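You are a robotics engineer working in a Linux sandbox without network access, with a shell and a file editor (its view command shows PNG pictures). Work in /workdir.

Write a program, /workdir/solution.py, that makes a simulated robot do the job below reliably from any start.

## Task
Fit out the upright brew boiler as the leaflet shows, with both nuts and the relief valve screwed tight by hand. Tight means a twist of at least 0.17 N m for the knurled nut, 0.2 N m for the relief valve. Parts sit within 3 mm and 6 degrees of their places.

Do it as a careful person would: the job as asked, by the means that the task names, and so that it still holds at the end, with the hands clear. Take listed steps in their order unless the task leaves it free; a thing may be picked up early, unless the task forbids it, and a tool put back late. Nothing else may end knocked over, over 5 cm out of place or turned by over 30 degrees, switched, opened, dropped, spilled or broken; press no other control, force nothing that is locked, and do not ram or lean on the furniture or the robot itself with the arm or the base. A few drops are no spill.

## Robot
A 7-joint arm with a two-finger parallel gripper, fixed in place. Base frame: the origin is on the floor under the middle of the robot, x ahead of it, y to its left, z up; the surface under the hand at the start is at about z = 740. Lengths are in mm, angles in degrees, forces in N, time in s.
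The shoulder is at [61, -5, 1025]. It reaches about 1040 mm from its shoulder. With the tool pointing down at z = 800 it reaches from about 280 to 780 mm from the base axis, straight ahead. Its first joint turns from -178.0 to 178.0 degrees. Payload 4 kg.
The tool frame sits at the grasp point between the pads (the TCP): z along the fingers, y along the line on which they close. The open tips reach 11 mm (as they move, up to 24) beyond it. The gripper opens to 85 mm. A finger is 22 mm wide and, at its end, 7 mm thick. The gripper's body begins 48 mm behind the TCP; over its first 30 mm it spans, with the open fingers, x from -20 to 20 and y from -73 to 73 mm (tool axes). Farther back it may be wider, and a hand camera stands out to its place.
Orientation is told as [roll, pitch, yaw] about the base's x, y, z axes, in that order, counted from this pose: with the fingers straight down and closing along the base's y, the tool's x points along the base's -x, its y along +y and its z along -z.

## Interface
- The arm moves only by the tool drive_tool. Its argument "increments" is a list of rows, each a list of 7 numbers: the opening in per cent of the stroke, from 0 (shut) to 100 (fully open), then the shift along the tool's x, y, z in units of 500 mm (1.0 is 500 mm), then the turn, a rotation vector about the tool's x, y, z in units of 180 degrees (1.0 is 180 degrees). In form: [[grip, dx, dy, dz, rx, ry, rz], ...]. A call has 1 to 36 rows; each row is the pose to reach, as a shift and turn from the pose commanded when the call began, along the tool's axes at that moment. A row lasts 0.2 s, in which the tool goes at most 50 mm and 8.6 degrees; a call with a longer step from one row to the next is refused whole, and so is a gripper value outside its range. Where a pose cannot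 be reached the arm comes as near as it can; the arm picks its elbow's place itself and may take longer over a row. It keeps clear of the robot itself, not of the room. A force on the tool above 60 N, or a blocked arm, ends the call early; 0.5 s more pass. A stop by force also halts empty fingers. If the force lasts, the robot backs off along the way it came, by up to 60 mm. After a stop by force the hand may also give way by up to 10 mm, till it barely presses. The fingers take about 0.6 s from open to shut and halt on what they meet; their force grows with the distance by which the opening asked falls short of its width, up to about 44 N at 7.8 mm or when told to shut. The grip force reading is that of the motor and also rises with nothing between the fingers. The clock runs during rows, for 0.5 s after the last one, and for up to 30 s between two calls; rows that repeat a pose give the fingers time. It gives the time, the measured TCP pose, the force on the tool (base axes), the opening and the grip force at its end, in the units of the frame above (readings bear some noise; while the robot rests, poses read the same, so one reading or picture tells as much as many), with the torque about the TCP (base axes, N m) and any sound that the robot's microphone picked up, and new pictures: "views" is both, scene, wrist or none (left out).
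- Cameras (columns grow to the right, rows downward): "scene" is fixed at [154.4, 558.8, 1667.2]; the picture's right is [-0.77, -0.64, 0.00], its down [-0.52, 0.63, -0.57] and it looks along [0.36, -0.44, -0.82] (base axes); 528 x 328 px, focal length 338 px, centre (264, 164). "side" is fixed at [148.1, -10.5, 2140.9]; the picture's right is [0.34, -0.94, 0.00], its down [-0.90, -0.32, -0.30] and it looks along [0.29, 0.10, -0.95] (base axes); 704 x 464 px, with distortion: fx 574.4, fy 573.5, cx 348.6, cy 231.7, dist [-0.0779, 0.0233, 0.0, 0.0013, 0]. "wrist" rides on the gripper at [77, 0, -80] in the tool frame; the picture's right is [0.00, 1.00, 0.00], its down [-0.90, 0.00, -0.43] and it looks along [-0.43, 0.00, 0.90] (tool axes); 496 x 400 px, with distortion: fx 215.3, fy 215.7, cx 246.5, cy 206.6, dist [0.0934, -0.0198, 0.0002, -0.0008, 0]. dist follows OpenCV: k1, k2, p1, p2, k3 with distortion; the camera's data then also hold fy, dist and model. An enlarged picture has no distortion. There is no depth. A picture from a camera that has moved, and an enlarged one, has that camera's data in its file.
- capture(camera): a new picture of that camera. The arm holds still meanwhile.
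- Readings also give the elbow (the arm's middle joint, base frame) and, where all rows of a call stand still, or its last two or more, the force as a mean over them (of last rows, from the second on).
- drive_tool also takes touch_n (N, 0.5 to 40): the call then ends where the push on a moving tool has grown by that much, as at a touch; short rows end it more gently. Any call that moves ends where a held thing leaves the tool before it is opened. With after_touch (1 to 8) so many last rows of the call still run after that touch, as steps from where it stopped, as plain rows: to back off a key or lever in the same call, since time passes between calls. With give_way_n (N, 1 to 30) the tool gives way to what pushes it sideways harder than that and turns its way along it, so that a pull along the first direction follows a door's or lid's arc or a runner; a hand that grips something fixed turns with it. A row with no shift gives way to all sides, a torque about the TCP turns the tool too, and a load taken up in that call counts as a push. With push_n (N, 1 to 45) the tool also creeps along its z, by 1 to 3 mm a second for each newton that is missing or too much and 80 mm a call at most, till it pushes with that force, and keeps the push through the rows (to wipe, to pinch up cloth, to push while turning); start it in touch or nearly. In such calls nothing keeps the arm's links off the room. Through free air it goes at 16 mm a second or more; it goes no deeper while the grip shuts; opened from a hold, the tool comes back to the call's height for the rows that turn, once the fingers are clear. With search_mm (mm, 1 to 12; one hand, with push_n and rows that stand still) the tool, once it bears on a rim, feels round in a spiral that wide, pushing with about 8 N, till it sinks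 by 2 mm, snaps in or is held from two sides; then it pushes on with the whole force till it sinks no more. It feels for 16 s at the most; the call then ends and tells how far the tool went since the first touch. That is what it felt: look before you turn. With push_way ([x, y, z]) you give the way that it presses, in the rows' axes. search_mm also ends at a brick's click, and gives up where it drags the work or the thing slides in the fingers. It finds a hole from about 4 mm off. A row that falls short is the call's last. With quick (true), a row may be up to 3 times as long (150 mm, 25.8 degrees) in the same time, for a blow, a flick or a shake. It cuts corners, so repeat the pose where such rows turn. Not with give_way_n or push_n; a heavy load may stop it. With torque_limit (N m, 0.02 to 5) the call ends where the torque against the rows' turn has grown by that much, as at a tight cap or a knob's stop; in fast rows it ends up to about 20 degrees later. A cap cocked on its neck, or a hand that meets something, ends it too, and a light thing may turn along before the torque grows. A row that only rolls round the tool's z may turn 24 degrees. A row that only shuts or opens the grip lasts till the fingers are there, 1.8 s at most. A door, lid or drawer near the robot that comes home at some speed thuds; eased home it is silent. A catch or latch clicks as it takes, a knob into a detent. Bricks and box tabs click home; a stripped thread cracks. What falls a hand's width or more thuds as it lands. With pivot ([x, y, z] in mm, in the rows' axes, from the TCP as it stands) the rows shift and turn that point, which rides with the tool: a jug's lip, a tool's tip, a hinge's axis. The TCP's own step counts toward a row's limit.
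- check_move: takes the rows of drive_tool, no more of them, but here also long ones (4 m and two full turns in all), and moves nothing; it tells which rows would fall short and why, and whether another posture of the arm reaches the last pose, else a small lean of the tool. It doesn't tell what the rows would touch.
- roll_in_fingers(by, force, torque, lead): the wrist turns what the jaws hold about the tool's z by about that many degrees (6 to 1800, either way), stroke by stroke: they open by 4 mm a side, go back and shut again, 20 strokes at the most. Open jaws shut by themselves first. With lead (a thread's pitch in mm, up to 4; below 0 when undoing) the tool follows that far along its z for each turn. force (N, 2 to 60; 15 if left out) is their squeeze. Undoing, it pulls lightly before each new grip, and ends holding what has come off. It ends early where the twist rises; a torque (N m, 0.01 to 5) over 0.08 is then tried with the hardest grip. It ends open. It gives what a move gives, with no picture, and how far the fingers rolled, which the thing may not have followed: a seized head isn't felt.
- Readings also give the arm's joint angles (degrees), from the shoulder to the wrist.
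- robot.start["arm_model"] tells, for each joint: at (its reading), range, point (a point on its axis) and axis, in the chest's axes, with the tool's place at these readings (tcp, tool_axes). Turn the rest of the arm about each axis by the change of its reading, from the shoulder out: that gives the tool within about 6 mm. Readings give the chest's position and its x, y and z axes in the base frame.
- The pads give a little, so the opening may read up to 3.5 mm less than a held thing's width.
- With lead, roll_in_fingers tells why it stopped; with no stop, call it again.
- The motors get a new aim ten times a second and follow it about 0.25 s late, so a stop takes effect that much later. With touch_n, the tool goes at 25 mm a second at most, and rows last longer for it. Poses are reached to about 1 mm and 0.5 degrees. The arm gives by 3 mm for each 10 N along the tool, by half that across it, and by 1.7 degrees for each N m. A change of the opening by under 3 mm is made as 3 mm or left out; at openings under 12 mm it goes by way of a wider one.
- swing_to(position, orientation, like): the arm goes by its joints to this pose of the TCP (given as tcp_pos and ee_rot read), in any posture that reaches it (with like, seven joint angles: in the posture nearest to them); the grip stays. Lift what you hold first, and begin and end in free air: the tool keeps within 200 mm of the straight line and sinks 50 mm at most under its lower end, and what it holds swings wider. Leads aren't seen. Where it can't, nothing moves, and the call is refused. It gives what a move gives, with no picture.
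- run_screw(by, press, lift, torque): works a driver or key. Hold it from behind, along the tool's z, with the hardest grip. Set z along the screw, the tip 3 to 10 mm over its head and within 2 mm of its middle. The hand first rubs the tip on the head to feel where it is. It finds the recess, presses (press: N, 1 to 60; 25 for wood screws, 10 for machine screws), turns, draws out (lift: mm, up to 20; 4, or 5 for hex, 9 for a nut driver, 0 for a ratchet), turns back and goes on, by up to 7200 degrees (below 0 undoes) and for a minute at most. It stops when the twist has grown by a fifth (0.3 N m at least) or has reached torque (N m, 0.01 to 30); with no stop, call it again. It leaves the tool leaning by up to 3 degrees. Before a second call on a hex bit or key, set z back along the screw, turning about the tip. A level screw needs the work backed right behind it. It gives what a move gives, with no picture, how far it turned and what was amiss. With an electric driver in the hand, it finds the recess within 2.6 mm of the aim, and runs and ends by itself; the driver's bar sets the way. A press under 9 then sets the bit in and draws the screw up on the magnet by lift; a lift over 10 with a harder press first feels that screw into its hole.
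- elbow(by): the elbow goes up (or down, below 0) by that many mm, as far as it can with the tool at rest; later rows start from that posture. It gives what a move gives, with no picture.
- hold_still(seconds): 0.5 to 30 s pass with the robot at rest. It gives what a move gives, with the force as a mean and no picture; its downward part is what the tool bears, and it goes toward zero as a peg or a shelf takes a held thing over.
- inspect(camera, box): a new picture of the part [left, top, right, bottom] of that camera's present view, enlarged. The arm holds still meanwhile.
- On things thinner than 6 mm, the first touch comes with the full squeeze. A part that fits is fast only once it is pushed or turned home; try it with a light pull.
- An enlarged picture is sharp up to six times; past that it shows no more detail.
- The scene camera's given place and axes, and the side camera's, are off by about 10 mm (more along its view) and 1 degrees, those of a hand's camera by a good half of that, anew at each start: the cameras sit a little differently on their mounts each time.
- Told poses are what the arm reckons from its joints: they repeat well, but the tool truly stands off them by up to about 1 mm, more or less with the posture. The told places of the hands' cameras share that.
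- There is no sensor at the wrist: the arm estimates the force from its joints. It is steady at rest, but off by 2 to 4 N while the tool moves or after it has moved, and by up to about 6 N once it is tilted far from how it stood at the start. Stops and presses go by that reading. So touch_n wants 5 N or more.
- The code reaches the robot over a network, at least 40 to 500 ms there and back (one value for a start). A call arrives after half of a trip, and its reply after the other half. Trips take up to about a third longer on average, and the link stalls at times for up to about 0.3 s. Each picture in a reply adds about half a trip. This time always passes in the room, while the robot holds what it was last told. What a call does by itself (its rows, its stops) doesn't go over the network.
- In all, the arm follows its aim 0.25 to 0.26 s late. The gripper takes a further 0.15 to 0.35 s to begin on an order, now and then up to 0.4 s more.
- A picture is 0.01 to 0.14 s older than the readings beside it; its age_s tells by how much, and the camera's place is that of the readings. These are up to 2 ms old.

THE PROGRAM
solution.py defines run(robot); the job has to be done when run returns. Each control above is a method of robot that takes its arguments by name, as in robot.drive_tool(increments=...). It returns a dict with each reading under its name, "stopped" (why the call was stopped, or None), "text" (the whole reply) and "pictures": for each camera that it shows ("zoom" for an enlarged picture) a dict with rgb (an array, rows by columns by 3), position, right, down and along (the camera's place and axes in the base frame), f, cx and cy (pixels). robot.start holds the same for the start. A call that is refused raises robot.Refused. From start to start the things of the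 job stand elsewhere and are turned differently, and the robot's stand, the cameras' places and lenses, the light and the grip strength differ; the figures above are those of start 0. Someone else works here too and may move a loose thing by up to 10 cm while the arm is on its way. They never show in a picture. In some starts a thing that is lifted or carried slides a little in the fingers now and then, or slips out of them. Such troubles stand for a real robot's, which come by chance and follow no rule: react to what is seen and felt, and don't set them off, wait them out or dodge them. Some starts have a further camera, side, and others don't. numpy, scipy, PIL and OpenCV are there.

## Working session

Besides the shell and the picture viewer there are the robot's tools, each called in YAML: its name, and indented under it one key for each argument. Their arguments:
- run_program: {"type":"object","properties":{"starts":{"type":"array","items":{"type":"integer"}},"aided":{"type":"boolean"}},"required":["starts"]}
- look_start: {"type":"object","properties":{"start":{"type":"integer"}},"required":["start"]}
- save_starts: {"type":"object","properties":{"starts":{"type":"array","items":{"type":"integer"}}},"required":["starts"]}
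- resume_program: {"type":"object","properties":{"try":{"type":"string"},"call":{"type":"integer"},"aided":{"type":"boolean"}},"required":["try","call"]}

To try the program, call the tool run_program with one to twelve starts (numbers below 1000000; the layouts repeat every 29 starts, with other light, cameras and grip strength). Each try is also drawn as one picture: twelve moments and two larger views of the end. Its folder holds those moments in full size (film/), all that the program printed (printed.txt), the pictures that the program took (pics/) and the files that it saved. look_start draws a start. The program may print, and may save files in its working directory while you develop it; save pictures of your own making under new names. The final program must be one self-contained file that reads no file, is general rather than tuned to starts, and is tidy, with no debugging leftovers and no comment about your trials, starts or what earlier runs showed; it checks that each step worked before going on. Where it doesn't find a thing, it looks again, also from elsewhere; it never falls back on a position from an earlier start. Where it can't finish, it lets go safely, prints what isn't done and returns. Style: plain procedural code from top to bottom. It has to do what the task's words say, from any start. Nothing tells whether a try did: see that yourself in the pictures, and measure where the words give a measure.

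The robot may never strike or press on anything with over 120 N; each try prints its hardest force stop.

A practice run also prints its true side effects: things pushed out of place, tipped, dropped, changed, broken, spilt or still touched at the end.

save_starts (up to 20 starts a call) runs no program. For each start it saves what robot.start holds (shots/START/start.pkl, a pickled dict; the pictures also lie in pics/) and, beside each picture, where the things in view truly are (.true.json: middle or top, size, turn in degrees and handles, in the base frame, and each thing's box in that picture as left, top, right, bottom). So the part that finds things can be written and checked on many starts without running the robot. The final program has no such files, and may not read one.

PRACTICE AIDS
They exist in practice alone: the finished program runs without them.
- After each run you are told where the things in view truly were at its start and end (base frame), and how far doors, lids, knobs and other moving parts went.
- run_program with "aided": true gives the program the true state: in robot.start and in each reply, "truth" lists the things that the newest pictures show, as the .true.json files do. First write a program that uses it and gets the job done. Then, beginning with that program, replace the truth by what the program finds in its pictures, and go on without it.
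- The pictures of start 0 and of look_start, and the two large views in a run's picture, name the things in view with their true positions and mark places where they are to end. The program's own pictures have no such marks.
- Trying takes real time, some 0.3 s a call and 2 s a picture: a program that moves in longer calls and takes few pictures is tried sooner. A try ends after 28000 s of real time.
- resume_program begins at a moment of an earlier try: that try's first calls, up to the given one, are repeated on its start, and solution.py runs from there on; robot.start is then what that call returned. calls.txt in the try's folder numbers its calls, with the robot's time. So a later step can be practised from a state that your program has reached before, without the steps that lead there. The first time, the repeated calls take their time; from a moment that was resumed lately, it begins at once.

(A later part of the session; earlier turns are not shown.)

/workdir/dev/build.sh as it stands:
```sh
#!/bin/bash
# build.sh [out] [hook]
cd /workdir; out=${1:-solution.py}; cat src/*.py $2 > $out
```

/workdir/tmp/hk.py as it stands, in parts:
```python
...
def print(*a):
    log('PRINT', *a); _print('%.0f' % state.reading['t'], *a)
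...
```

```bash
cd /workdir; sed -n 1,110p src/1_shapes.py
```

```text
"""Fit out the brew boiler: gasket, heating element, two nuts, probe, washer and relief valve.

Everything is found with the hand's camera. Each thing is modelled as a stack of prisms; its colour gives a
rough pose and its edges an exact one. The same models keep the hand clear of the things on the bench.
Poses are 4 x 4 matrices in the base frame, lengths are in mm and angles in degrees.
"""
from contextlib import suppress
from itertools import product
from types import SimpleNamespace

import cv2
import numpy as np
from numpy.linalg import inv, norm
from scipy.spatial.transform import Rotation

state = SimpleNamespace()


class Trouble(Exception):
    """A step did not go as planned."""


# ---------------------------------------------------------------- poses

def frame(shift=(0, 0, 0), turn=(0, 0, 0)):
    pose = np.eye(4)
    pose[:3, :3], pose[:3, 3] = cv2.Rodrigues(np.radians(turn))[0], shift
    return pose


def up(height):
    return frame((0, 0, height))


def spin(angle):
    return frame(turn=(0, 0, angle))


def lean(angle):
    return frame(turn=(0, angle, 0))


def place(pose, points):
    """Points of a pose's own frame (or of a stack of poses) in the outer frame."""
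    return np.asarray(points, float) @ np.swapaxes(pose[..., :3, :3], -1, -2) + (
        pose[:3, 3] if pose.ndim == 2 else pose[:, None, :3, 3])


def nudge(pose, step, about=(0, 0, 0)):
    """The pose shifted by step[:3] and turned by step[3:] about its own point, both along the outer axes."""
    pivot = place(pose, about)
    return frame(pivot + step[:3], step[3:6]) @ frame(-pivot) @ pose


def turn_of(pose):
    return Rotation.from_matrix(pose[:3, :3]).as_rotvec(degrees=True)


def yaw_of(pose):
    return np.degrees(np.arctan2(pose[1, 0] - pose[0, 1], pose[0, 0] + pose[1, 1]))


def tilt_of(pose):
    return np.degrees(np.arccos(np.clip(pose[2, 2], -1, 1)))


def wrap(angle, period=360):
    return (angle + period / 2) % period - period / 2


DOWN = lean(180)
TABLE = 740.0


# ---------------------------------------------------------------- shapes

def circle(radius, x=0, y=0, corners=32):
    angles = np.arange(corners) * 2 * np.pi / corners
    return np.c_[x + radius * np.cos(angles), y + radius * np.sin(angles)]


def rectangle(x0, x1, y0, y1):
    return np.array([[x0, y0], [x1, y0], [x1, y1], [x0, y1]], float)


def lozenge(middle, end, reach, x=0):
    """The flange's outline: the hull of a large circle and two small ones at y = +-reach."""
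    a = np.arcsin((middle - end) / reach)
    flank, tip = np.linspace(-a, a, 5), np.linspace(a, np.pi - a, 9)
    half = np.r_[middle * np.c_[np.cos(flank), np.sin(flank)], end * np.c_[np.cos(tip), np.sin(tip)] + (0, reach)]
    return np.r_[half, -half] + (x, 0)


def prism(outline, low, high, edges="top foot side", colour=None, bore=0):
    """A convex upright prism. "edges" names those that show in pictures; a "hole" is only its two rims."""
    along = np.roll(outline, -1, 0) - outline
    sides = np.c_[along[:, 1], -along[:, 0], np.zeros(len(along))] / norm(along, axis=1)[:, None]
    middle = np.r_[outline.mean(0), (low + high) / 2]
    return SimpleNamespace(
        outline=outline, low=low, high=high, edges=edges, colour=colour, bore=bore, middle=middle,
        radius=np.hypot(norm(outline - middle[:2], axis=1).max(), (high - low) / 2),
        normals=np.r_[sides, [[0, 0, 1], [0, 0, -1]]], offsets=np.r_[(sides[:, :2] * outline).sum(1), high, -low])


def edge_samples(solid, step):
    """Rows of point, direction, the two faces' normals and whether the edge shows off the silhouette."""
    lines, count = [], len(solid.outline)
    for i, corner in enumerate(solid.outline):
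        following, side = solid.outline[(i + 1) % count], solid.normals[i]
        for name, z, cap in (("top", solid.high, solid.normals[-2]), ("foot", solid.low, solid.normals[-1])):
```

```bash
cd /workdir; sed -n 110,263p src/1_shapes.py; dev/build.sh; python -m pyflakes solution.py 2>&1 | head; awk 'length>120' solution.py | wc -l; grep -n "truth\|open(\|pickle" solution.py; md5sum solution.py
```

```text
        for name, z, cap in (("top", solid.high, solid.normals[-2]), ("foot", solid.low, solid.normals[-1])):
            if solid.edges == "hole" or name in solid.edges:
                lines.append((np.r_[corner, z], np.r_[following, z], cap, cap if solid.edges == "hole" else side, 1))
        if "side" in solid.edges:
            lines.append((np.r_[corner, solid.low], np.r_[corner, solid.high], side, solid.normals[:count][i - 1],
                          count <= 6))
    rows = []
    for start, end, one, other, crease in lines:
        n = max(1, round(norm(end - start) / step))
        rows += [np.r_[start + (end - start) * (k + 0.5) / n, (end - start) / norm(end - start), one, other, crease]
                 for k in range(n)]
    return rows


def skin_samples(solid, inset=1.0):
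    """Points just under a prism's surface: in any picture they fall on the thing."""
    ring = solid.outline[::max(1, len(solid.outline) // 10)] - solid.middle[:2]
    radii = norm(ring, axis=1)[:, None]
    loops = [ring * (1 - inset / radii)] + ([ring / radii * (solid.bore + inset)] if solid.bore else [])
    half = max(0.0, (solid.high - solid.low) / 2 - inset)
    levels = np.linspace(-half, half, 1 + int(np.ceil(half / 10))) if half > 1 else [0]
    return [np.r_[point, z] + solid.middle for loop in loops for point in loop for z in levels]


def shape(solids, step=1.5, marks=(), **facts):
    """A model made of prisms. "marks" are further (points, colour) that tell it from other things."""
    bodies = [solid for solid in solids if solid.edges != "hole"]
    marks = [(skin_samples(solid), solid.colour) for solid in bodies if solid.colour] + list(marks)
    palette = sorted({colour for _, colour in marks})
    corners = np.array([np.r_[point, z] for solid in bodies for point in solid.outline[::1 + len(solid.outline) // 16]
                        for z in (solid.low, solid.high)])
    middle = (corners.min(0) + corners.max(0)) / 2
    return SimpleNamespace(
        solids=solids, bodies=bodies, corners=corners, middle=middle, radius=norm(corners - middle, axis=1).max(),
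        edges=np.array([row for solid in solids for row in edge_samples(solid, step)]), palette=palette,
        skin=np.array([point for points, _ in marks for point in points]).reshape(-1, 3),
        colours=[palette.index(colour) for points, colour in marks for _ in points], **facts)


def raised(outline, height):
    return np.c_[outline, np.full(len(outline), height)]


# The boiler's frame is on the bench under its middle, with x toward the valve's nipple.
PORT_X, STUD_Y, NIPPLE_X = -22.1, 36.0, 40.9
FLANGE_TOP, BOSS_TOP = 126.0, 127.0
BOILER = shape([
    prism(rectangle(-84.5, 84.5, -69.5, 69.5), 0, 3.5, "top"),
    prism(circle(65.07, corners=48), 3.5, 117.7, "top"),
    prism(circle(63), 110, 120, ""),
    prism(lozenge(26.72, 12.75, 35.2, PORT_X), 120, FLANGE_TOP, "top"),
    prism(circle(20.17, PORT_X), 120, FLANGE_TOP, "hole"),
    prism(circle(2.8, PORT_X, STUD_Y, 16), FLANGE_TOP, 151.6, "top side"),
    prism(circle(2.8, PORT_X, -STUD_Y, 16), FLANGE_TOP, 151.6, "top side"),
    prism(circle(13.6, NIPPLE_X, corners=6), 120, BOSS_TOP, "top", "brass"),
    prism(circle(5.15, NIPPLE_X, corners=24), BOSS_TOP, 141, "top", "brass")], 2.0,
    marks=[(raised(circle(60, corners=16), 118), "steel"), (raised(rectangle(-78, 78, -63, 63), 3), "steel"),
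           (raised(circle(73, corners=16), 118), "bench"), (raised(rectangle(-92, 92, -62, 62), 0), "bench"),
           (raised(rectangle(-77, 77, -77, 77), 0), "bench")])

# A part's frame is at the middle of its lowest face when fitted. It looks the same after a turn of "period", and
# upside down if "reversible". It may rest at any of its "tilts".
GASKET = shape([
    prism(lozenge(27, 12.4, 36), 0.4, 2.5, "top foot", "green", bore=19.5),
    prism(circle(18.7), 0.4, 2.5, "hole"),
    prism(circle(3.4, 0, STUD_Y, 16), 0.4, 2.5, "hole"),
    prism(circle(3.4, 0, -STUD_Y, 16), 0.4, 2.5, "hole")],
    colour="green", anchor=(0, 0, 1), period=180, reversible=True, tilts=(0, 20))
ELEMENT = shape([
    prism(circle(15, corners=20), 0, 70, "", "copper"),
    prism(circle(12, corners=12), 70, 86, ""),
    prism(lozenge(26.9, 12.5, 35.9), 86.2, 94.8, "top foot", "brass"),
    prism(circle(4.4, corners=16), 94.7, 94.8, "hole"),
    prism(circle(4.3, 0, STUD_Y, 16), 86.2, 94.8, "hole"),
    prism(circle(4.3, 0, -STUD_Y, 16), 86.2, 94.8, "hole"),
    prism(circle(4.5, 18, 0, 16), 94.8, 100.5),
    prism(circle(4.5, -18, 0, 16), 94.8, 100.5),
    prism(rectangle(17.5, 18.5, -3, 3), 100.5, 108, ""),
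    prism(rectangle(-18.5, -17.5, -3, 3), 100.5, 108, "")], 2.0,
    colour="brass", anchor=(0, 0, 91), period=180, reversible=False, tilts=(0, 60, 83, 105, 165))
NUT = shape([
    prism(circle(12), 0, 12, colour="brass"),
    prism(circle(3.45, corners=16), 0, 12, "hole")], 1.0,
    colour="brass", anchor=(0, 0, 6), period=0, reversible=True, tilts=(0, 30, 90, 60))
PROBE = shape([
    prism(circle(2.8, corners=12), 0, 44, "side"),
    prism(circle(7.9, corners=6), 44, 50, "top foot side", "brass"),
    prism(circle(6.93, corners=16), 50, 69.6, "top side", "blue")], 1.0,
    colour="blue", anchor=(0, 0, 60), period=60, reversible=False, tilts=(0, 60, 89))
WASHER = shape([
    prism(circle(12), 0.5, 1.7, "top foot", "copper", bore=7),
    prism(circle(6.9), 0.5, 1.7, "hole")], 1.0,
    colour="copper", anchor=(0, 0, 1), period=0, reversible=True, tilts=(0, 25))
VALVE = shape([
    prism(circle(14.5, corners=6), 0, 19.8, colour="brass"),
    prism(circle(11.5), 19.8, 43.9, "top side", "brass"),
    prism(circle(8.6, corners=24), 43.9, 49.7, "top side", "red")], 1.0,
    colour="brass", anchor=(0, 0, 21), period=60, reversible=False, tilts=(0, 75, 93, 110, 180))

PARTS = {"gasket": GASKET, "heating element": ELEMENT, "first nut": NUT, "second nut": NUT, "thermostat probe": PROBE,
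         "copper washer": WASHER, "relief valve": VALVE}

# A kitting board carries either a tube and the probe's holder, or the ribs for the gasket and the washer.
SLAB = [prism(rectangle(-85, 85, -95, 95), 3, 7.3, "top foot"), prism(rectangle(-85, 85, -95, 95), 0, 8, "")]
HOLDERS = [prism(circle(23, 35, 29.5), 8, 100, "top side"), prism(circle(19, 35, 29.5), 8, 100, "hole"),
           prism(circle(9, -50, 44.5, 16), 8, 56, "side")]
RIBS = [prism(rectangle(*sides), 8, 16, "top")
        for sides in ((-49, -41, -2, 89), (-59, -31, 18, 24), (-59, -31, 63, 69), (20, 60, 33, 47))]
BOARD = shape(SLAB, 5.0)
BOARD_KINDS = [(shape(SLAB + extras, 5.0), shape(extras, 2.0)) for extras in (HOLDERS, RIBS)]

# The leaflet's own frame lies in its face: x along its lower edge, y up the slope.
LEAFLET = shape([prism(rectangle(-210, 210, 0, 323), -3, 0, "top")], 12.0)
LEAFLET_SLOPE = frame(turn=(55, 0, 0))


def flipped(model, pose):
    """A part's pose, turned upside down in its place."""
    return pose @ frame(model.middle) @ DOWN @ frame(-model.middle)


def distance(things, points, radii=0.0, limit=40.0):
    """The least clearance of balls from the things, given as (shape, pose); at most "limit"."""
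    radii = np.broadcast_to(radii, len(points))
    least = limit
    for model, pose in things:
        local = place(inv(pose), points)
        for solid in model.bodies:
            near = norm(local - solid.middle, axis=1) - radii < solid.radius + least
            if near.any():
                outside = local[near] @ solid.normals.T - solid.offsets
                side, cap = outside[:, :-2].max(1), outside[:, -2:].max(1)
                gaps = np.where((side > 0) & (cap > 0), np.hypot(side, cap), np.maximum(side, cap))
                least = min(least, (gaps - radii[near]).min())
    return least


def hidden(things, points, eye):
    """Which points the things hide from an eye."""
    covered = np.zeros(len(points), bool)
    for model, pose in things:
        local, local_eye = place(inv(pose), points), place(inv(pose), eye)
        ways = (local - local_eye) / norm(local - local_eye, axis=1)[:, None]
        for solid in model.bodies:
            toward = solid.middle - local_eye
            near = ~covered & (toward @ toward - (ways @ toward) ** 2 < solid.radius ** 2)
            if near.any():
                room = solid.offsets[:, None] - 0.2 - solid.normals @ local[near].T
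                rate = solid.normals @ (local_eye - local[near]).T
                where = room / np.where(abs(rate) < 1e-9, 1e-9, rate)
                covered[near] = np.where(rate <= -1e-9, where, 0).max(0) < np.where(rate > -1e-9, where, 1).min(0)
    return covered


python3.13: No module named pyflakes
0
91d8c321056b9c062bd433c85d68ad93  solution.py
```

run_program:
  starts: [20,21,22,23,24]
  aided: false

```text
start 20: the program ran to its end; ended at 7704 s after 1148 calls; force stops 0; side effects: none; picture: runs/039_start20/film.png
truly, at the start (base frame, mm): upright brew boiler middle [660.0, 97.0, 816.0], turned -114.0 degrees; flange gasket middle [682.0, 442.0, 757.0], turned -94.0 degrees; coiled heating element middle [566.0, -222.0, 790.0], turned -155.0 degrees; thermostat probe middle [612.0, -63.0, 787.0], turned -86.0 degrees; copper washer middle [672.0, 357.0, 757.0], turned -94.0 degrees; knurled nut middle [616.0, 343.0, 754.0], turned -112.0 degrees; knurled nut middle [707.0, 255.0, 746.0], turned 13.0 degrees; relief valve middle [524.0, -28.0, 758.0], turned 174.0 degrees; kitting board middle [570.0, -116.0, 790.0], turned -86.0 degrees
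truly, at the end (base frame, mm): upright brew boiler middle [653.0, 93.0, 816.0], turned -111.0 degrees; flange gasket middle [661.0, 113.0, 867.0], turned -111.0 degrees; coiled heating element middle [661.0, 112.0, 833.0], turned -111.0 degrees; thermostat probe middle [661.0, 112.0, 869.0], turned 86.0 degrees; copper washer middle [638.0, 55.0, 869.0], turned 87.0 degrees; knurled nut middle [695.0, 100.0, 884.0], turned -124.0 degrees; knurled nut middle [627.0, 126.0, 884.0], turned 57.0 degrees; relief valve middle [638.0, 55.0, 895.0], turned 17.0 degrees; leaflet middle [895.0, 140.0, 873.0], turned -91.0 degrees; kitting board middle [570.0, -116.0, 790.0], turned -86.0 degrees
Trouble with the heating element: the fingers did not close on the heating element.
Trouble with the heating element: the part left the fingers.
Trouble with the first nut: the part left the fingers.
Trouble with the second nut: the second nut does not get tight.
Trouble with the second nut: the second nut does not get tight.
Trouble with the second nut: the second nut does not get tight.
Trouble with the second nut: the second nut does not get tight.
Trouble with the second nut: the second nut does not get tight.
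Trouble with the second nut: the second nut does not get tight.
Trouble with the second nut: the second nut does not get tight.
Trouble with the second nut: the second nut does not get tight.
Trouble with the second nut: the second nut does not get tight.
Trouble with the second nut: the second nut does not get tight.
Trouble with the second nut: the second nut does not get tight.
Trouble with the second nut: the second nut does not get tight.
Not done: second nut.

start 21: the program ran to its end; ended at 2161 s after 1002 calls; force stops 0; side effects: none; picture: runs/039_start21/film.png
truly, at the start (base frame, mm): upright brew boiler middle [590.0, 28.0, 816.0], turned -134.0 degrees; flange gasket middle [621.0, 300.0, 757.0], turned -118.0 degrees; coiled heating element middle [600.0, -223.0, 790.0], turned -139.0 degrees; thermostat probe middle [508.0, -215.0, 787.0], turned -72.0 degrees; copper washer middle [578.0, 226.0, 757.0], turned -118.0 degrees; knurled nut middle [368.0, 220.0, 746.0], turned -24.0 degrees; knurled nut middle [518.0, 249.0, 754.0], turned -133.0 degrees; relief valve middle [420.0, 51.0, 752.0], turned -87.0 degrees; kitting board middle [481.0, -276.0, 790.0], turned -72.0 degrees
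truly, at the end (base frame, mm): upright brew boiler middle [590.0, 28.0, 816.0], turned -133.0 degrees; flange gasket middle [605.0, 44.0, 867.0], turned 47.0 degrees; coiled heating element middle [606.0, 44.0, 833.0], turned -133.0 degrees; thermostat probe middle [605.0, 44.0, 869.0], turned -118.0 degrees; copper washer middle [562.0, -1.0, 877.0], turned 176.0 degrees; knurled nut middle [632.0, 19.0, 884.0], turned -88.0 degrees; knurled nut middle [579.0, 69.0, 884.0], turned -78.0 degrees; relief valve middle [420.0, 51.0, 752.0], turned -87.0 degrees; kitting board middle [481.0, -276.0, 790.0], turned -72.0 degrees; leaflet middle [813.0, 50.0, 873.0], turned -90.0 degrees
Trouble with the second nut: the part left the fingers.
Trouble with the copper washer: the copper washer is not seen in its place.
Trouble with the copper washer: the copper washer was not found.
Trouble with the copper washer: the copper washer was not found.
Trouble with the copper washer: the copper washer was not found.
Trouble with the copper washer: the copper washer was not found.
Trouble with the copper washer: the copper washer was not found.
Trouble with the copper washer: the copper washer was not found.
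Trouble with the copper washer: there is no clear view.
Trouble with the copper washer: the copper washer was not found.
Trouble with the copper washer: the copper washer was not found.
Trouble with the copper washer: the copper washer was not found.
Trouble with the copper washer: the copper washer was not found.
Not done: copper washer, relief valve.

start 22: the program ran to its end; ended at 1120 s after 362 calls; force stops 0; side effects: none; picture: runs/039_start22/film.png
truly, at the start (base frame, mm): upright brew boiler middle [526.0, 112.0, 816.0], turned 168.0 degrees; flange gasket middle [653.0, 370.0, 757.0], turned -115.0 degrees; coiled heating element middle [622.0, -279.0, 790.0], turned 127.0 degrees; thermostat probe middle [698.0, -126.0, 787.0], turned -104.0 degrees; copper washer middle [615.0, 295.0, 757.0], turned -115.0 degrees; knurled nut middle [552.0, 442.0, 754.0], turned -95.0 degrees; knurled nut middle [472.0, 319.0, 753.0], turned 62.0 degrees; relief valve middle [453.0, -75.0, 752.0], turned 123.0 degrees; kitting board middle [643.0, -163.0, 790.0], turned -104.0 degrees
truly, at the end (base frame, mm): upright brew boiler middle [526.0, 111.0, 816.0], turned 168.0 degrees; flange gasket middle [548.0, 107.0, 867.0], turned -12.0 degrees; coiled heating element middle [548.0, 107.0, 833.0], turned -11.0 degrees; thermostat probe middle [548.0, 106.0, 869.0], turned 154.0 degrees; copper washer middle [486.0, 120.0, 869.0], turned -33.0 degrees; knurled nut middle [555.0, 142.0, 884.0], turned 90.0 degrees; knurled nut middle [540.0, 72.0, 884.0], turned -162.0 degrees; relief valve middle [486.0, 120.0, 895.0], turned 105.0 degrees; kitting board middle [595.0, 348.0, 748.0], turned -115.0 degrees
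Trouble with the first nut: the part left the fingers.
The boiler is fitted out.

start 23: the program ran to its end; ended at 1000 s after 312 calls; force stops 0; side effects: none; picture: runs/039_start23/film.png
truly, at the start (base frame, mm): upright brew boiler middle [539.0, 53.0, 816.0], turned -89.0 degrees; flange gasket middle [608.0, 313.0, 757.0], turned -89.0 degrees; coiled heating element middle [602.0, -116.0, 790.0], turned 96.0 degrees; thermostat probe middle [512.0, -134.0, 787.0], turned -101.0 degrees; copper washer middle [607.0, 228.0, 757.0], turned -89.0 degrees; knurled nut middle [338.0, 144.0, 746.0], turned -9.0 degrees; knurled nut middle [360.0, 24.0, 746.0], turned -159.0 degrees; relief valve middle [398.0, -242.0, 760.0], turned -100.0 degrees; kitting board middle [458.0, -175.0, 790.0], turned -101.0 degrees; kitting board middle [565.0, 267.0, 748.0], turned -89.0 degrees; leaflet middle [822.0, -47.0, 873.0], turned -91.0 degrees
truly, at the end (base frame, mm): upright brew boiler middle [539.0, 53.0, 816.0], turned -89.0 degrees; flange gasket middle [538.0, 75.0, 867.0], turned -89.0 degrees; coiled heating element middle [539.0, 75.0, 833.0], turned 91.0 degrees; thermostat probe middle [540.0, 75.0, 869.0], turned -118.0 degrees; copper washer middle [539.0, 12.0, 869.0], turned 149.0 degrees; knurled nut middle [503.0, 74.0, 884.0], turned 25.0 degrees; knurled nut middle [575.0, 75.0, 884.0], turned -23.0 degrees; relief valve middle [539.0, 12.0, 895.0], turned 159.0 degrees; leaflet middle [822.0, -47.0, 873.0], turned -91.0 degrees; kitting board middle [458.0, -175.0, 790.0], turned -101.0 degrees; kitting board middle [565.0, 267.0, 748.0], turned -89.0 degrees
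The boiler is fitted out.

start 24: the program ran to its end; ended at 1391 s after 414 calls; force stops 0; side effects: none; picture: runs/039_start24/film.png
truly, at the start (base frame, mm): upright brew boiler middle [626.0, 102.0, 816.0], turned -13.0 degrees; flange gasket middle [682.0, 403.0, 757.0], turned -86.0 degrees; coiled heating element middle [635.0, -267.0, 803.0], turned -170.0 degrees; thermostat probe middle [695.0, -166.0, 787.0], turned -94.0 degrees; copper washer middle [685.0, 318.0, 757.0], turned -86.0 degrees; knurled nut middle [489.0, 353.0, 746.0], turned -117.0 degrees; knurled nut middle [440.0, 239.0, 746.0], turned -167.0 degrees; relief valve middle [474.0, -41.0, 752.0], turned -29.0 degrees; kitting board middle [647.0, -213.0, 790.0], turned -94.0 degrees
truly, at the end (base frame, mm): upright brew boiler middle [625.0, 101.0, 816.0], turned -13.0 degrees; flange gasket middle [604.0, 106.0, 867.0], turned 167.0 degrees; coiled heating element middle [604.0, 107.0, 833.0], turned -13.0 degrees; thermostat probe middle [604.0, 107.0, 869.0], turned 2.0 degrees; copper washer middle [665.0, 92.0, 869.0], turned 88.0 degrees; knurled nut middle [596.0, 72.0, 884.0], turned 82.0 degrees; knurled nut middle [612.0, 142.0, 884.0], turned 147.0 degrees; relief valve middle [665.0, 92.0, 895.0], turned 178.0 degrees; leaflet middle [960.0, 29.0, 873.0], turned -90.0 degrees; kitting board middle [641.0, 355.0, 748.0], turned -86.0 degrees; kitting board middle [647.0, -213.0, 790.0], turned -94.0 degrees
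Trouble with the heating element: the part left the fingers.
Trouble with the thermostat probe: the part left the fingers.
The boiler is fitted out.
```

```bash
cd /workdir; ls runs/039_start20 runs/039_start20/pics | head -30; head -5 runs/039_start20/calls.txt | cut -c1-300; grep -n roll_in runs/039_start20/calls.txt | cut -c1-330 | head -24
```

```text
runs/039_start20:
calls.txt
film
film.png
pics
printed.txt
solution.py

runs/039_start20/pics:
000_scene.json
000_scene.png
000_side.json
000_side.png
000_wrist.json
000_wrist.png
003_wrist.json
003_wrist.png
006_zoom.json
006_zoom.png
009_zoom.json
009_zoom.png
011_zoom.json
011_zoom.png
013_zoom.json
013_zoom.png
016_zoom.json
016_zoom.png
019_zoom.json
019_zoom.png
021_zoom.json
1 11.6 s swing_to
2 12.9 s drive_tool
3 13.7 s drive_tool
4 16.5 s drive_tool
5 16.6 s inspect
252:252 532.5 s roll_in_fingers
256:256 603.6 s roll_in_fingers
260:260 629.8 s roll_in_fingers
264:264 646.8 s roll_in_fingers
313:313 785.9 s roll_in_fingers
318:318 858.4 s roll_in_fingers
323:323 931.1 s roll_in_fingers
328:328 1003.7 s roll_in_fingers
332:332 1075.5 s roll_in_fingers
337:337 1148.6 s roll_in_fingers
342:342 1221.4 s roll_in_fingers
374:374 1342.3 s roll_in_fingers
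378:378 1413.6 s roll_in_fingers
382:382 1484.9 s roll_in_fingers
387:387 1557.0 s roll_in_fingers
392:392 1630.3 s roll_in_fingers
396:396 1702.1 s roll_in_fingers
401:401 1775.0 s roll_in_fingers
434:434 1896.2 s roll_in_fingers
439:439 1969.0 s roll_in_fingers
443:443 2040.0 s roll_in_fingers
448:448 2112.2 s roll_in_fingers
452:452 2183.6 s roll_in_fingers
455:455 2254.8 s roll_in_fingers
```

View /workdir/runs/039_start21/film.png

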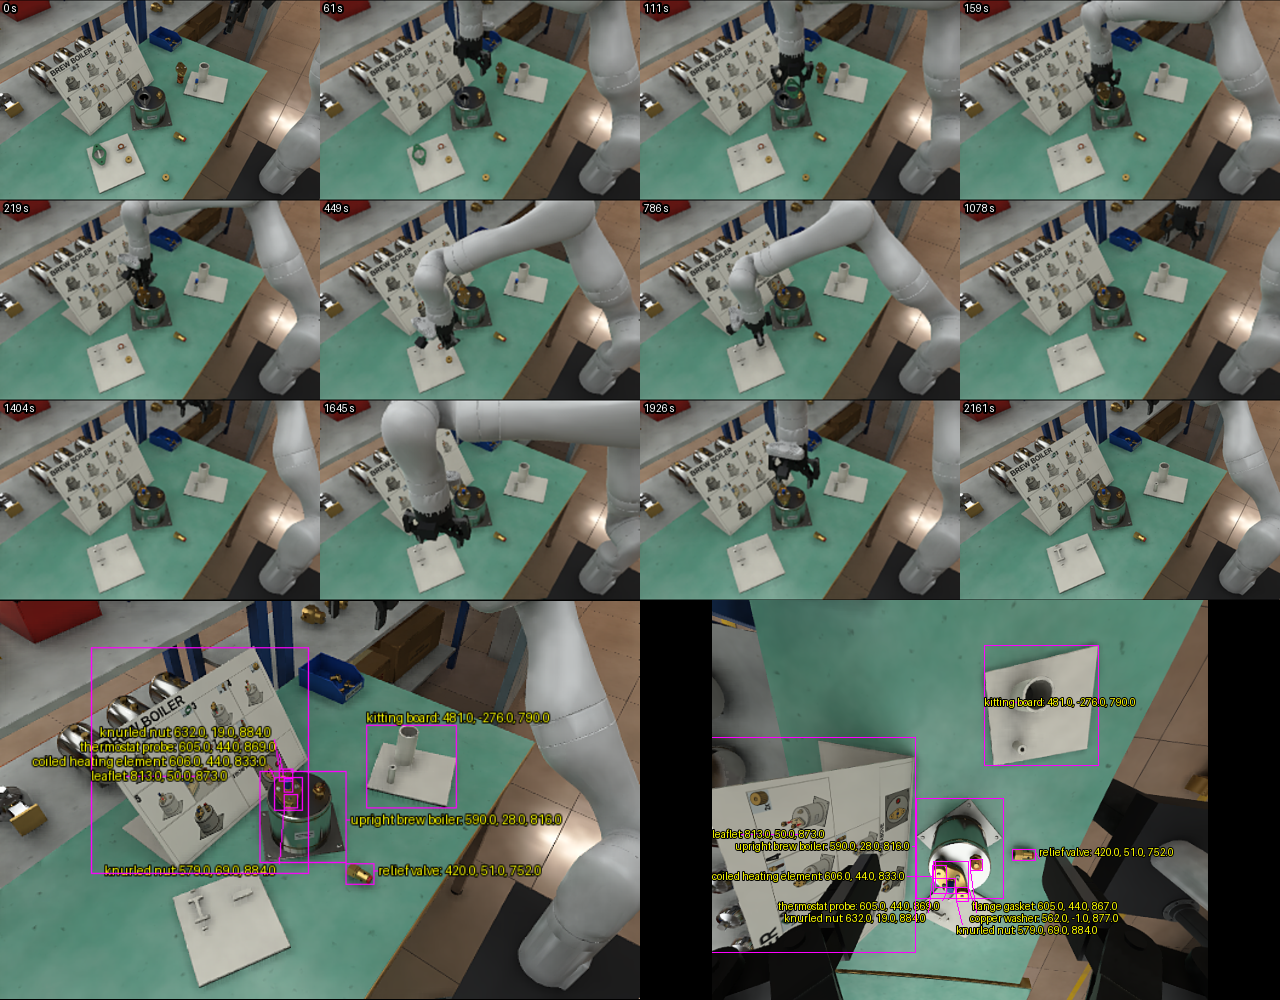

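```bash
cd /workdir; awk '$1>=255 && $1<=325' runs/039_start21/calls.txt | awk '{printf "%s:%s:%s ", $1,$2,substr($4,1,3)}'; echo; ls runs/039_start21/pics | grep png | awk -F_ '$1>=260 && $1<=345' | tr '\n' ' '; echo; awk '$1>=225 && $1<=350' runs/039_start20/calls.txt | awk '{printf "%s:%s:%s ", $1,$2,substr($4,1,3)}'; echo; ls runs/039_start20/pics | grep png | awk -F_ '$1>=225 && $1<=380' | tr '\n' ' '; ls -l --time-style=full-iso runs/039_start2*/printed.txt runs/039_start2*/pics/003_wrist.png | awk '{print $7,$9}'
```

```text
255:774.4:dri 256:774.6:ins 257:776.4:dri 258:776.6:ins 259:778.6:dri 260:780.0:dri 261:781.1:dri 262:782.8:dri 263:784.7:dri 264:786.1:dri 265:789.1:dri 266:789.3:ins 267:789.7:ins 268:792.2:dri 269:794.5:dri 270:795.8:dri 271:797.2:dri 272:799.1:dri 273:799.4:ins 274:801.3:dri 275:801.5:ins 276:803.0:dri 277:804.9:dri 278:806.3:dri 279:810.3:dri 280:810.5:ins 281:812.6:dri 282:812.8:ins 283:814.9:dri 284:815.1:ins 285:817.2:dri 286:817.5:ins 287:820.1:dri 288:820.3:ins 289:826.4:dri 290:826.6:ins 291:828.7:dri 292:828.9:ins 293:830.9:dri 294:831.2:ins 295:833.2:dri 296:833.4:ins 297:835.6:dri 298:835.9:ins 299:843.6:dri 300:849.6:dri 301:849.8:ins 302:851.8:dri 303:852.0:ins 304:854.2:dri 305:854.5:ins 306:856.7:dri 307:857.0:ins 308:858.8:dri 309:859.0:ins 310:865.1:dri 311:865.3:ins 312:867.4:dri 313:867.6:ins 314:869.7:dri 315:869.9:ins 316:871.9:dri 317:872.2:ins 318:874.2:dri 319:874.5:ins 320:882.2:dri 321:888.2:dri 322:888.4:ins 323:890.5:dri 324:890.7:ins 325:892.7:dri 
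267_zoom.png 269_zoom.png 271_zoom.png 273_zoom.png 282_zoom.png 283_zoom.png 289_zoom.png 291_zoom.png 293_zoom.png 295_zoom.png 304_zoom.png 305_zoom.png 311_zoom.png 313_zoom.png 318_zoom.png 320_zoom.png 322_zoom.png 324_zoom.png 326_zoom.png 328_zoom.png 331_zoom.png 333_zoom.png 335_zoom.png 337_zoom.png 340_zoom.png 342_zoom.png 344_zoom.png 
225:417.3:dri 226:417.4:ins 227:434.7:dri 228:434.7:ins 229:436.2:dri 230:436.2:ins 231:438.9:dri 232:440.0:dri 233:441.0:dri 234:442.7:dri 235:443.8:dri 236:445.0:dri 237:447.4:dri 238:447.5:ins 239:447.6:ins 240:449.6:dri 241:450.5:dri 242:451.5:dri 243:452.4:dri 244:454.7:dri 245:456.3:dri 246:457.3:dri 247:458.0:dri 248:464.3:dri 249:465.4:dri 250:466.4:dri 251:467.7:dri 252:532.5:rol 253:537.3:dri 254:538.3:dri 255:539.6:dri 256:603.6:rol 257:608.2:dri 258:609.1:dri 259:611.0:dri 260:629.8:rol 261:632.8:dri 262:633.7:dri 263:635.1:dri 264:646.8:rol 265:647.5:dri 266:648.9:dri 267:650.1:dri 268:652.2:dri 269:653.1:dri 270:653.9:dri 271:656.5:dri 272:657.6:dri 273:659.8:dri 274:661.3:dri 275:663.9:dri 276:665.0:dri 277:667.4:elb 278:668.9:dri 279:670.3:dri 280:670.3:ins 281:671.9:dri 282:671.9:ins 283:675.5:dri 284:675.6:ins 285:677.2:dri 286:677.3:ins 287:679.6:dri 288:681.1:dri 289:682.1:dri 290:683.6:dri 291:684.8:dri 292:685.9:dri 293:689.8:dri 294:689.8:ins 295:690.0:ins 296:692.2:dri 297:693.2:dri 298:694.5:dri 299:695.3:dri 300:701.1:dri 301:701.2:ins 302:701.4:ins 303:703.5:dri 304:704.9:elb 305:706.4:dri 306:708.7:dri 307:709.8:dri 308:710.8:dri 309:711.5:dri 310:718.4:dri 311:719.5:dri 312:720.9:dri 313:785.9:rol 314:790.5:dri 315:791.5:dri 316:792.4:dri 317:793.8:dri 318:858.4:rol 319:863.1:dri 320:864.1:dri 321:865.0:dri 322:866.4:dri 323:931.1:rol 324:935.8:dri 325:936.8:dri 326:937.7:dri 327:939.1:dri 328:1003.7:rol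 329:1008.4:dri 330:1009.4:dri 331:1010.7:dri 332:1075.5:rol 333:1080.3:dri 334:1081.2:dri 335:1082.2:dri 336:1083.5:dri 337:1148.6:rol 338:1153.4:dri 339:1154.4:dri 340:1155.3:dri 341:1156.7:dri 342:1221.4:rol 343:1226.0:dri 344:1227.2:dri 345:1228.7:dri 346:1229.9:dri 347:1232.4:elb 348:1233.9:dri 349:1237.1:dri 350:1237.2:ins 
225_zoom.png 238_zoom.png 240_zoom.png 242_zoom.png 244_zoom.png 246_zoom.png 249_zoom.png 251_zoom.png 253_zoom.png 255_zoom.png 257_zoom.png 260_zoom.png 262_zoom.png 270_zoom.png 271_zoom.png 316_zoom.png 318_zoom.png 320_zoom.png 322_zoom.png 331_zoom.png 332_zoom.png 338_zoom.png 339_zoom.png 00:00:00.000000000 runs/039_start20/pics/003_wrist.png
08:20:54.337167338 runs/039_start20/printed.txt
00:00:00.000000000 runs/039_start21/pics/003_wrist.png
06:18:18.684179238 runs/039_start21/printed.txt
00:00:00.000000000 runs/039_start22/pics/003_wrist.png
06:10:06.155807733 runs/039_start22/printed.txt
06:07:36.831801435 runs/039_start23/printed.txt
00:00:00.000000000 runs/039_start24/pics/003_wrist.png
06:15:20.815821005 runs/039_start24/printed.txt
```

View /workdir/runs/039_start20/film.png

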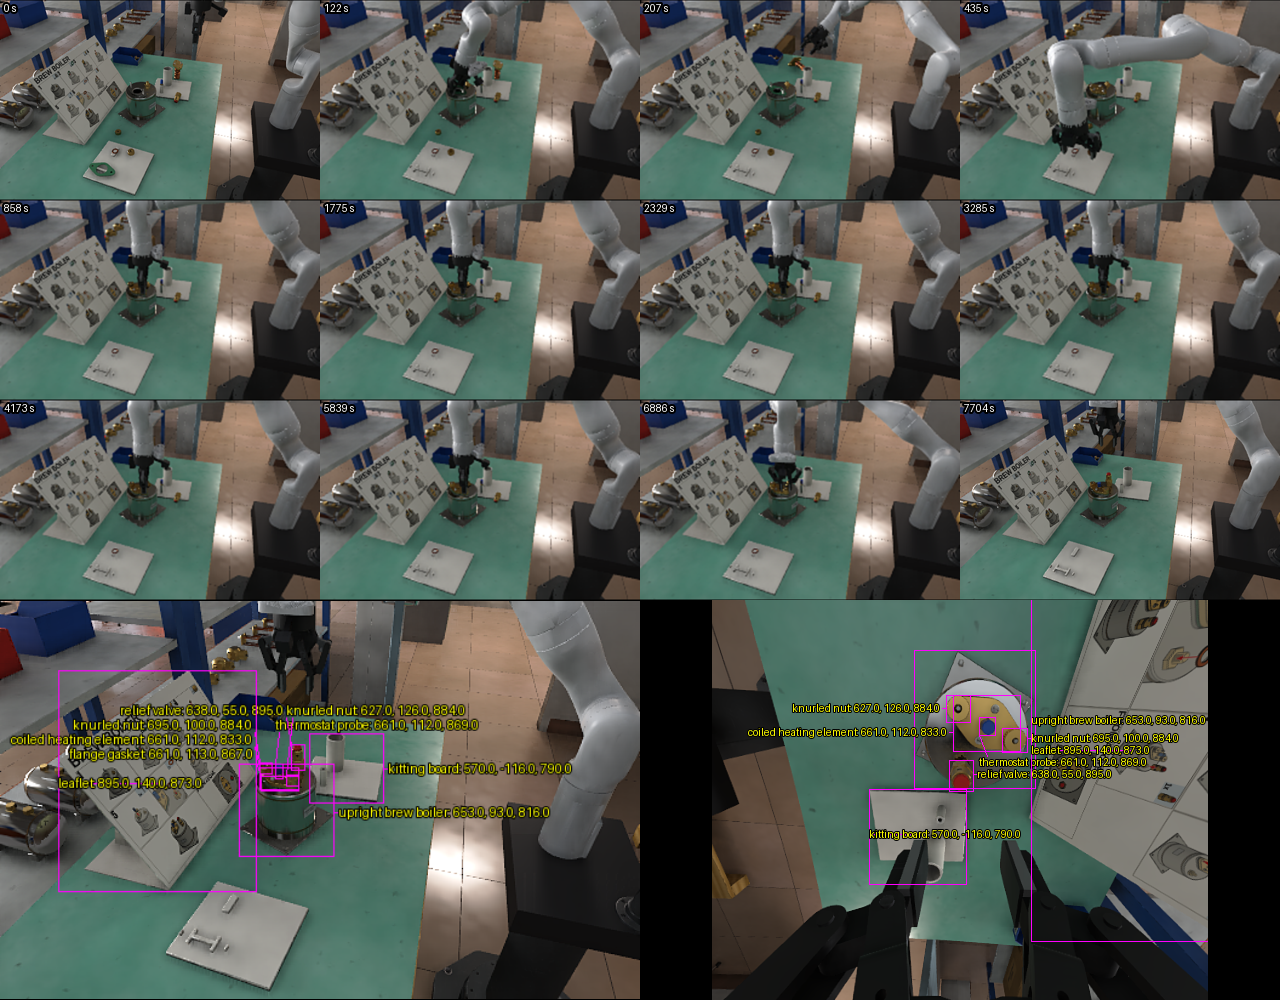

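```bash
cd /workdir; python - <<'E'
import cv2,numpy as np,glob,json
fs=sorted(glob.glob('runs/039_start21/pics/*_zoom.png'),key=lambda f:int(f.split('/')[-1].split('_')[0]))
ins=[int(l.split()[0]) for l in open('runs/039_start21/calls.txt') if 'inspect' in l]
print(len(fs),len(ins))
sel=[(c,f) for c,f in zip(ins,fs) if c in (258,266,267,273,275)]
print(sel)
ims=[cv2.resize(cv2.imread(f),(496,400)) for c,f in sel]
ims+=[ims[0]*0]*(-len(ims)%3)
cv2.imwrite('tmp/m.png',np.vstack([np.hstack(ims[k:k+3]) for k in range(0,len(ims),3)]))
E
grep -A14 "roll_in_fingers" runs/038_start59/log.txt | grep -B1 -A1 "n=8 g=0" | cut -c1-220 | head -12; for r in runs/0{26,28,31,32,38}_*; do echo $r $(grep "drive n=8 g=0.0" $r/log.txt | sed 's/.*T \[//; s/\].*//' | awk -F', ' '{printf "%s ",$3}') "| grip" $(grep -m1 -o "grip [0-9.]* truth" $r/log.txt) "| rolls" $(grep -c "\. roll_in" $r/log.txt); done
```

```text
395 395
[(258, 'runs/039_start21/pics/295_zoom.png'), (266, 'runs/039_start21/pics/304_zoom.png'), (267, 'runs/039_start21/pics/305_zoom.png'), (273, 'runs/039_start21/pics/311_zoom.png'), (275, 'runs/039_start21/pics/313_zoom.png')]
 358.3 #117     . drive n=1 g=0.0  -> [621.2, 191.7, 907.2] [-0.2, 0.2, -71.3] gap 24.9 F [1.8, 1.5, 1.1] T [0.01, -0.01, -0.05] q [ -8  65 -77  63  62  90  56]  
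 359.5 #118     . drive n=8 g=0.0  -> [621.0, 191.8, 906.7] [-0.3, -0.2, -135.3] gap 24.9 F [0.9, 0.7, 1.2] T [0.1, -0.02, 0.12] q [ -6  61 -68  63  54  86  -5]  
 361.7 #119     . drive n=1 g=33.0  -> [621.0, 191.8, 906.8] [-0.3, -0.2, -135.3] gap 33.6 F [0.8, 0.7, 1.2] T [0.1, 0.04, -0.01] q [ -6  61 -68  63  54  86  -5]  
--
 367.3 #123     . drive n=1 g=0.0  -> [620.9, 192.2, 906.9] [0.0, -0.1, -71.3] gap 24.9 F [0.9, 0.1, 0.5] T [0.07, 0.21, -0.08] q [ -8  65 -77  63  62  90  56]  
 368.6 #124     . drive n=8 g=0.0  -> [621.3, 191.8, 906.3] [-0.1, 0.0, -134.8] gap 24.9 F [1.3, 1.2, 0.3] T [-0.07, 0.13, 0.2] q [ -6  61 -67  63  54  86  -4]  
 370.9 #125     . drive n=1 g=33.0  -> [621.4, 191.9, 907.7] [-0.1, 0.0, -135.0] gap 33.6 F [0.9, 0.9, 0.0] T [-0.01, 0.13, -0.05] q [ -6  61 -67  63  54  86  -4]  
--
 593.1 #172     . drive n=1 g=0.0  -> [559.1, 155.2, 906.5] [-0.1, 0.0, -72.4] gap 24.9 F [0.4, -0.3, 1.9] T [0.12, 0.29, -0.16] q [-17  62 -81  81  60  86  47]  
 594.1 #173     . drive n=8 g=0.0  -> [558.6, 155.3, 906.0] [0.0, -0.1, -136.2] gap 24.9 F [-1.1, -0.1, 2.2] T [-0.24, 0.21, 0.22] q [-16  55 -70  81  52  79 -12]  
 596.3 #174     . drive n=1 g=33.0  -> [558.7, 155.4, 906.1] [0.0, -0.1, -136.3] gap 33.6 F [1.6, 1.3, 1.2] T [-0.24, 0.16, -0.01] q [-16  55 -70  81  52  79 -12]  
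--
runs/026_start1 0.01 -0.01 0.52 0.4 0.41 0.29 0.4 0.25 | grip grip 0.0 truth | rolls 11
runs/026_start10 0.19 0.29 | grip grip 0.1 truth | rolls 19
runs/026_start11 0.0 0.12 | grip grip 0.1 truth | rolls 4
runs/026_start2 -0.02 0.05 0.02 0.0 0.04 0.15 0.12 | grip grip 0.1 truth | rolls 12
runs/026_start3 0.16 0.21 0.24 0.19 0.16 0.12 | grip grip 0.1 truth | rolls 11
runs/026_start5 0.07 0.32 0.22 0.1 0.19 0.04 0.21 0.16 | grip grip 0.0 truth | rolls 12
runs/026_start7 -0.04 -0.08 0.13 0.23 0.03 0.14 0.21 0.27 0.15 | grip grip 0.0 truth | rolls 11
runs/026_start8 0.0 -0.06 -0.01 0.28 0.36 0.01 0.01 0.06 0.08 0.05 0.01 | grip grip 0.0 truth | rolls 8
runs/028_start10 0.02 0.47 0.36 -0.02 0.15 0.27 0.23 | grip grip 0.0 truth | rolls 13
runs/028_start11 0.27 0.08 0.25 0.1 0.16 0.02 | grip grip 0.1 truth | rolls 11
runs/028_start12 0.01 0.09 0.02 0.09 0.22 0.14 0.41 | grip grip 0.0 truth | rolls 11
runs/028_start13 0.22 0.13 0.29 0.17 0.19 -0.04 | grip grip 0.1 truth | rolls 9
runs/028_start14 0.02 0.22 0.08 -0.03 0.03 0.14 | grip grip 0.0 truth | rolls 11
runs/028_start16 0.16 -0.11 0.19 0.05 0.1 -0.04 0.03 -0.12 | grip grip 0.1 truth | rolls 12
runs/028_start17 -0.02 0.02 0.09 0.14 0.14 0.17 | grip grip 0.1 truth | rolls 11
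runs/028_start8 -0.07 0.03 0.25 0.21 0.25 0.17 | grip grip 0.1 truth | rolls 11
runs/031_start0 -0.02 -0.09 0.02 -0.22 0.06 | grip | rolls 0
runs/031_start1 0.16 0.01 | grip | rolls 0
runs/031_start12 -0.05 0.08 | grip | rolls 0
runs/031_start14 -0.12 | grip | rolls 0
runs/031_start2 0.02 -0.01 | grip | rolls 0
runs/031_start3 0.01 -0.04 -0.07 -0.02 0.02 | grip | rolls 0
runs/032_start42 0.15 0.08 0.25 0.31 0.29 0.3 | grip grip 0.1 truth | rolls 11
runs/032_start44 0.05 0.23 0.05 0.13 -0.02 0.42 | grip grip 0.1 truth | rolls 11
runs/032_start47 -0.09 0.1 0.07 0.16 0.15 0.0 0.2 0.21 | grip grip 0.1 truth | rolls 11
runs/032_start48 0.37 0.28 0.13 0.13 0.33 0.34 | grip grip 0.1 truth | rolls 11
runs/032_start62 -0.15 0.2 0.32 -0.19 0.16 0.29 0.1 | grip grip 0.0 truth | rolls 11
runs/032_start63 0.11 0.01 0.13 0.17 | grip grip 0.0 truth | rolls 8
runs/032_start65 0.06 0.2 0.06 -0.06 -0.03 0.36 | grip grip 0.0 truth | rolls 12
runs/032_start67 0.19 0.43 0.3 0.3 0.25 0.34 | grip grip 0.0 truth | rolls 11
runs/038_start59 0.12 0.2 0.22 0.23 0.38 0.36 | grip grip 0.1 truth | rolls 11
runs/038_start60 -0.23 0.01 -0.12 0.33 0.02 0.52 0.7 | grip grip 0.1 truth | rolls 11
runs/038_start64 -0.14 0.06 -0.12 0.02 0.12 0.18 | grip grip 0.1 truth | rolls 12
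runs/038_start66 0.03 0.08 0.04 -0.05 -0.08 0.18 -0.21 | grip grip 0.0 truth | rolls 11
runs/038_start68 -0.04 0.11 0.12 0.21 0.16 -0.15 0.19 0.26 | grip grip 0.1 truth | rolls 11
runs/038_start69 0.0 0.24 -0.14 -0.09 0.02 0.33 | grip grip 0.0 truth | rolls 11
runs/038_start71 0.3 0.3 0.06 -0.03 0.0 -0.08 | grip grip 0.0 truth | rolls 11
runs/038_start72 0.12 0.32 0.34 0.58 0.55 0.59 0.63 | grip grip 0.0 truth | rolls 11
```

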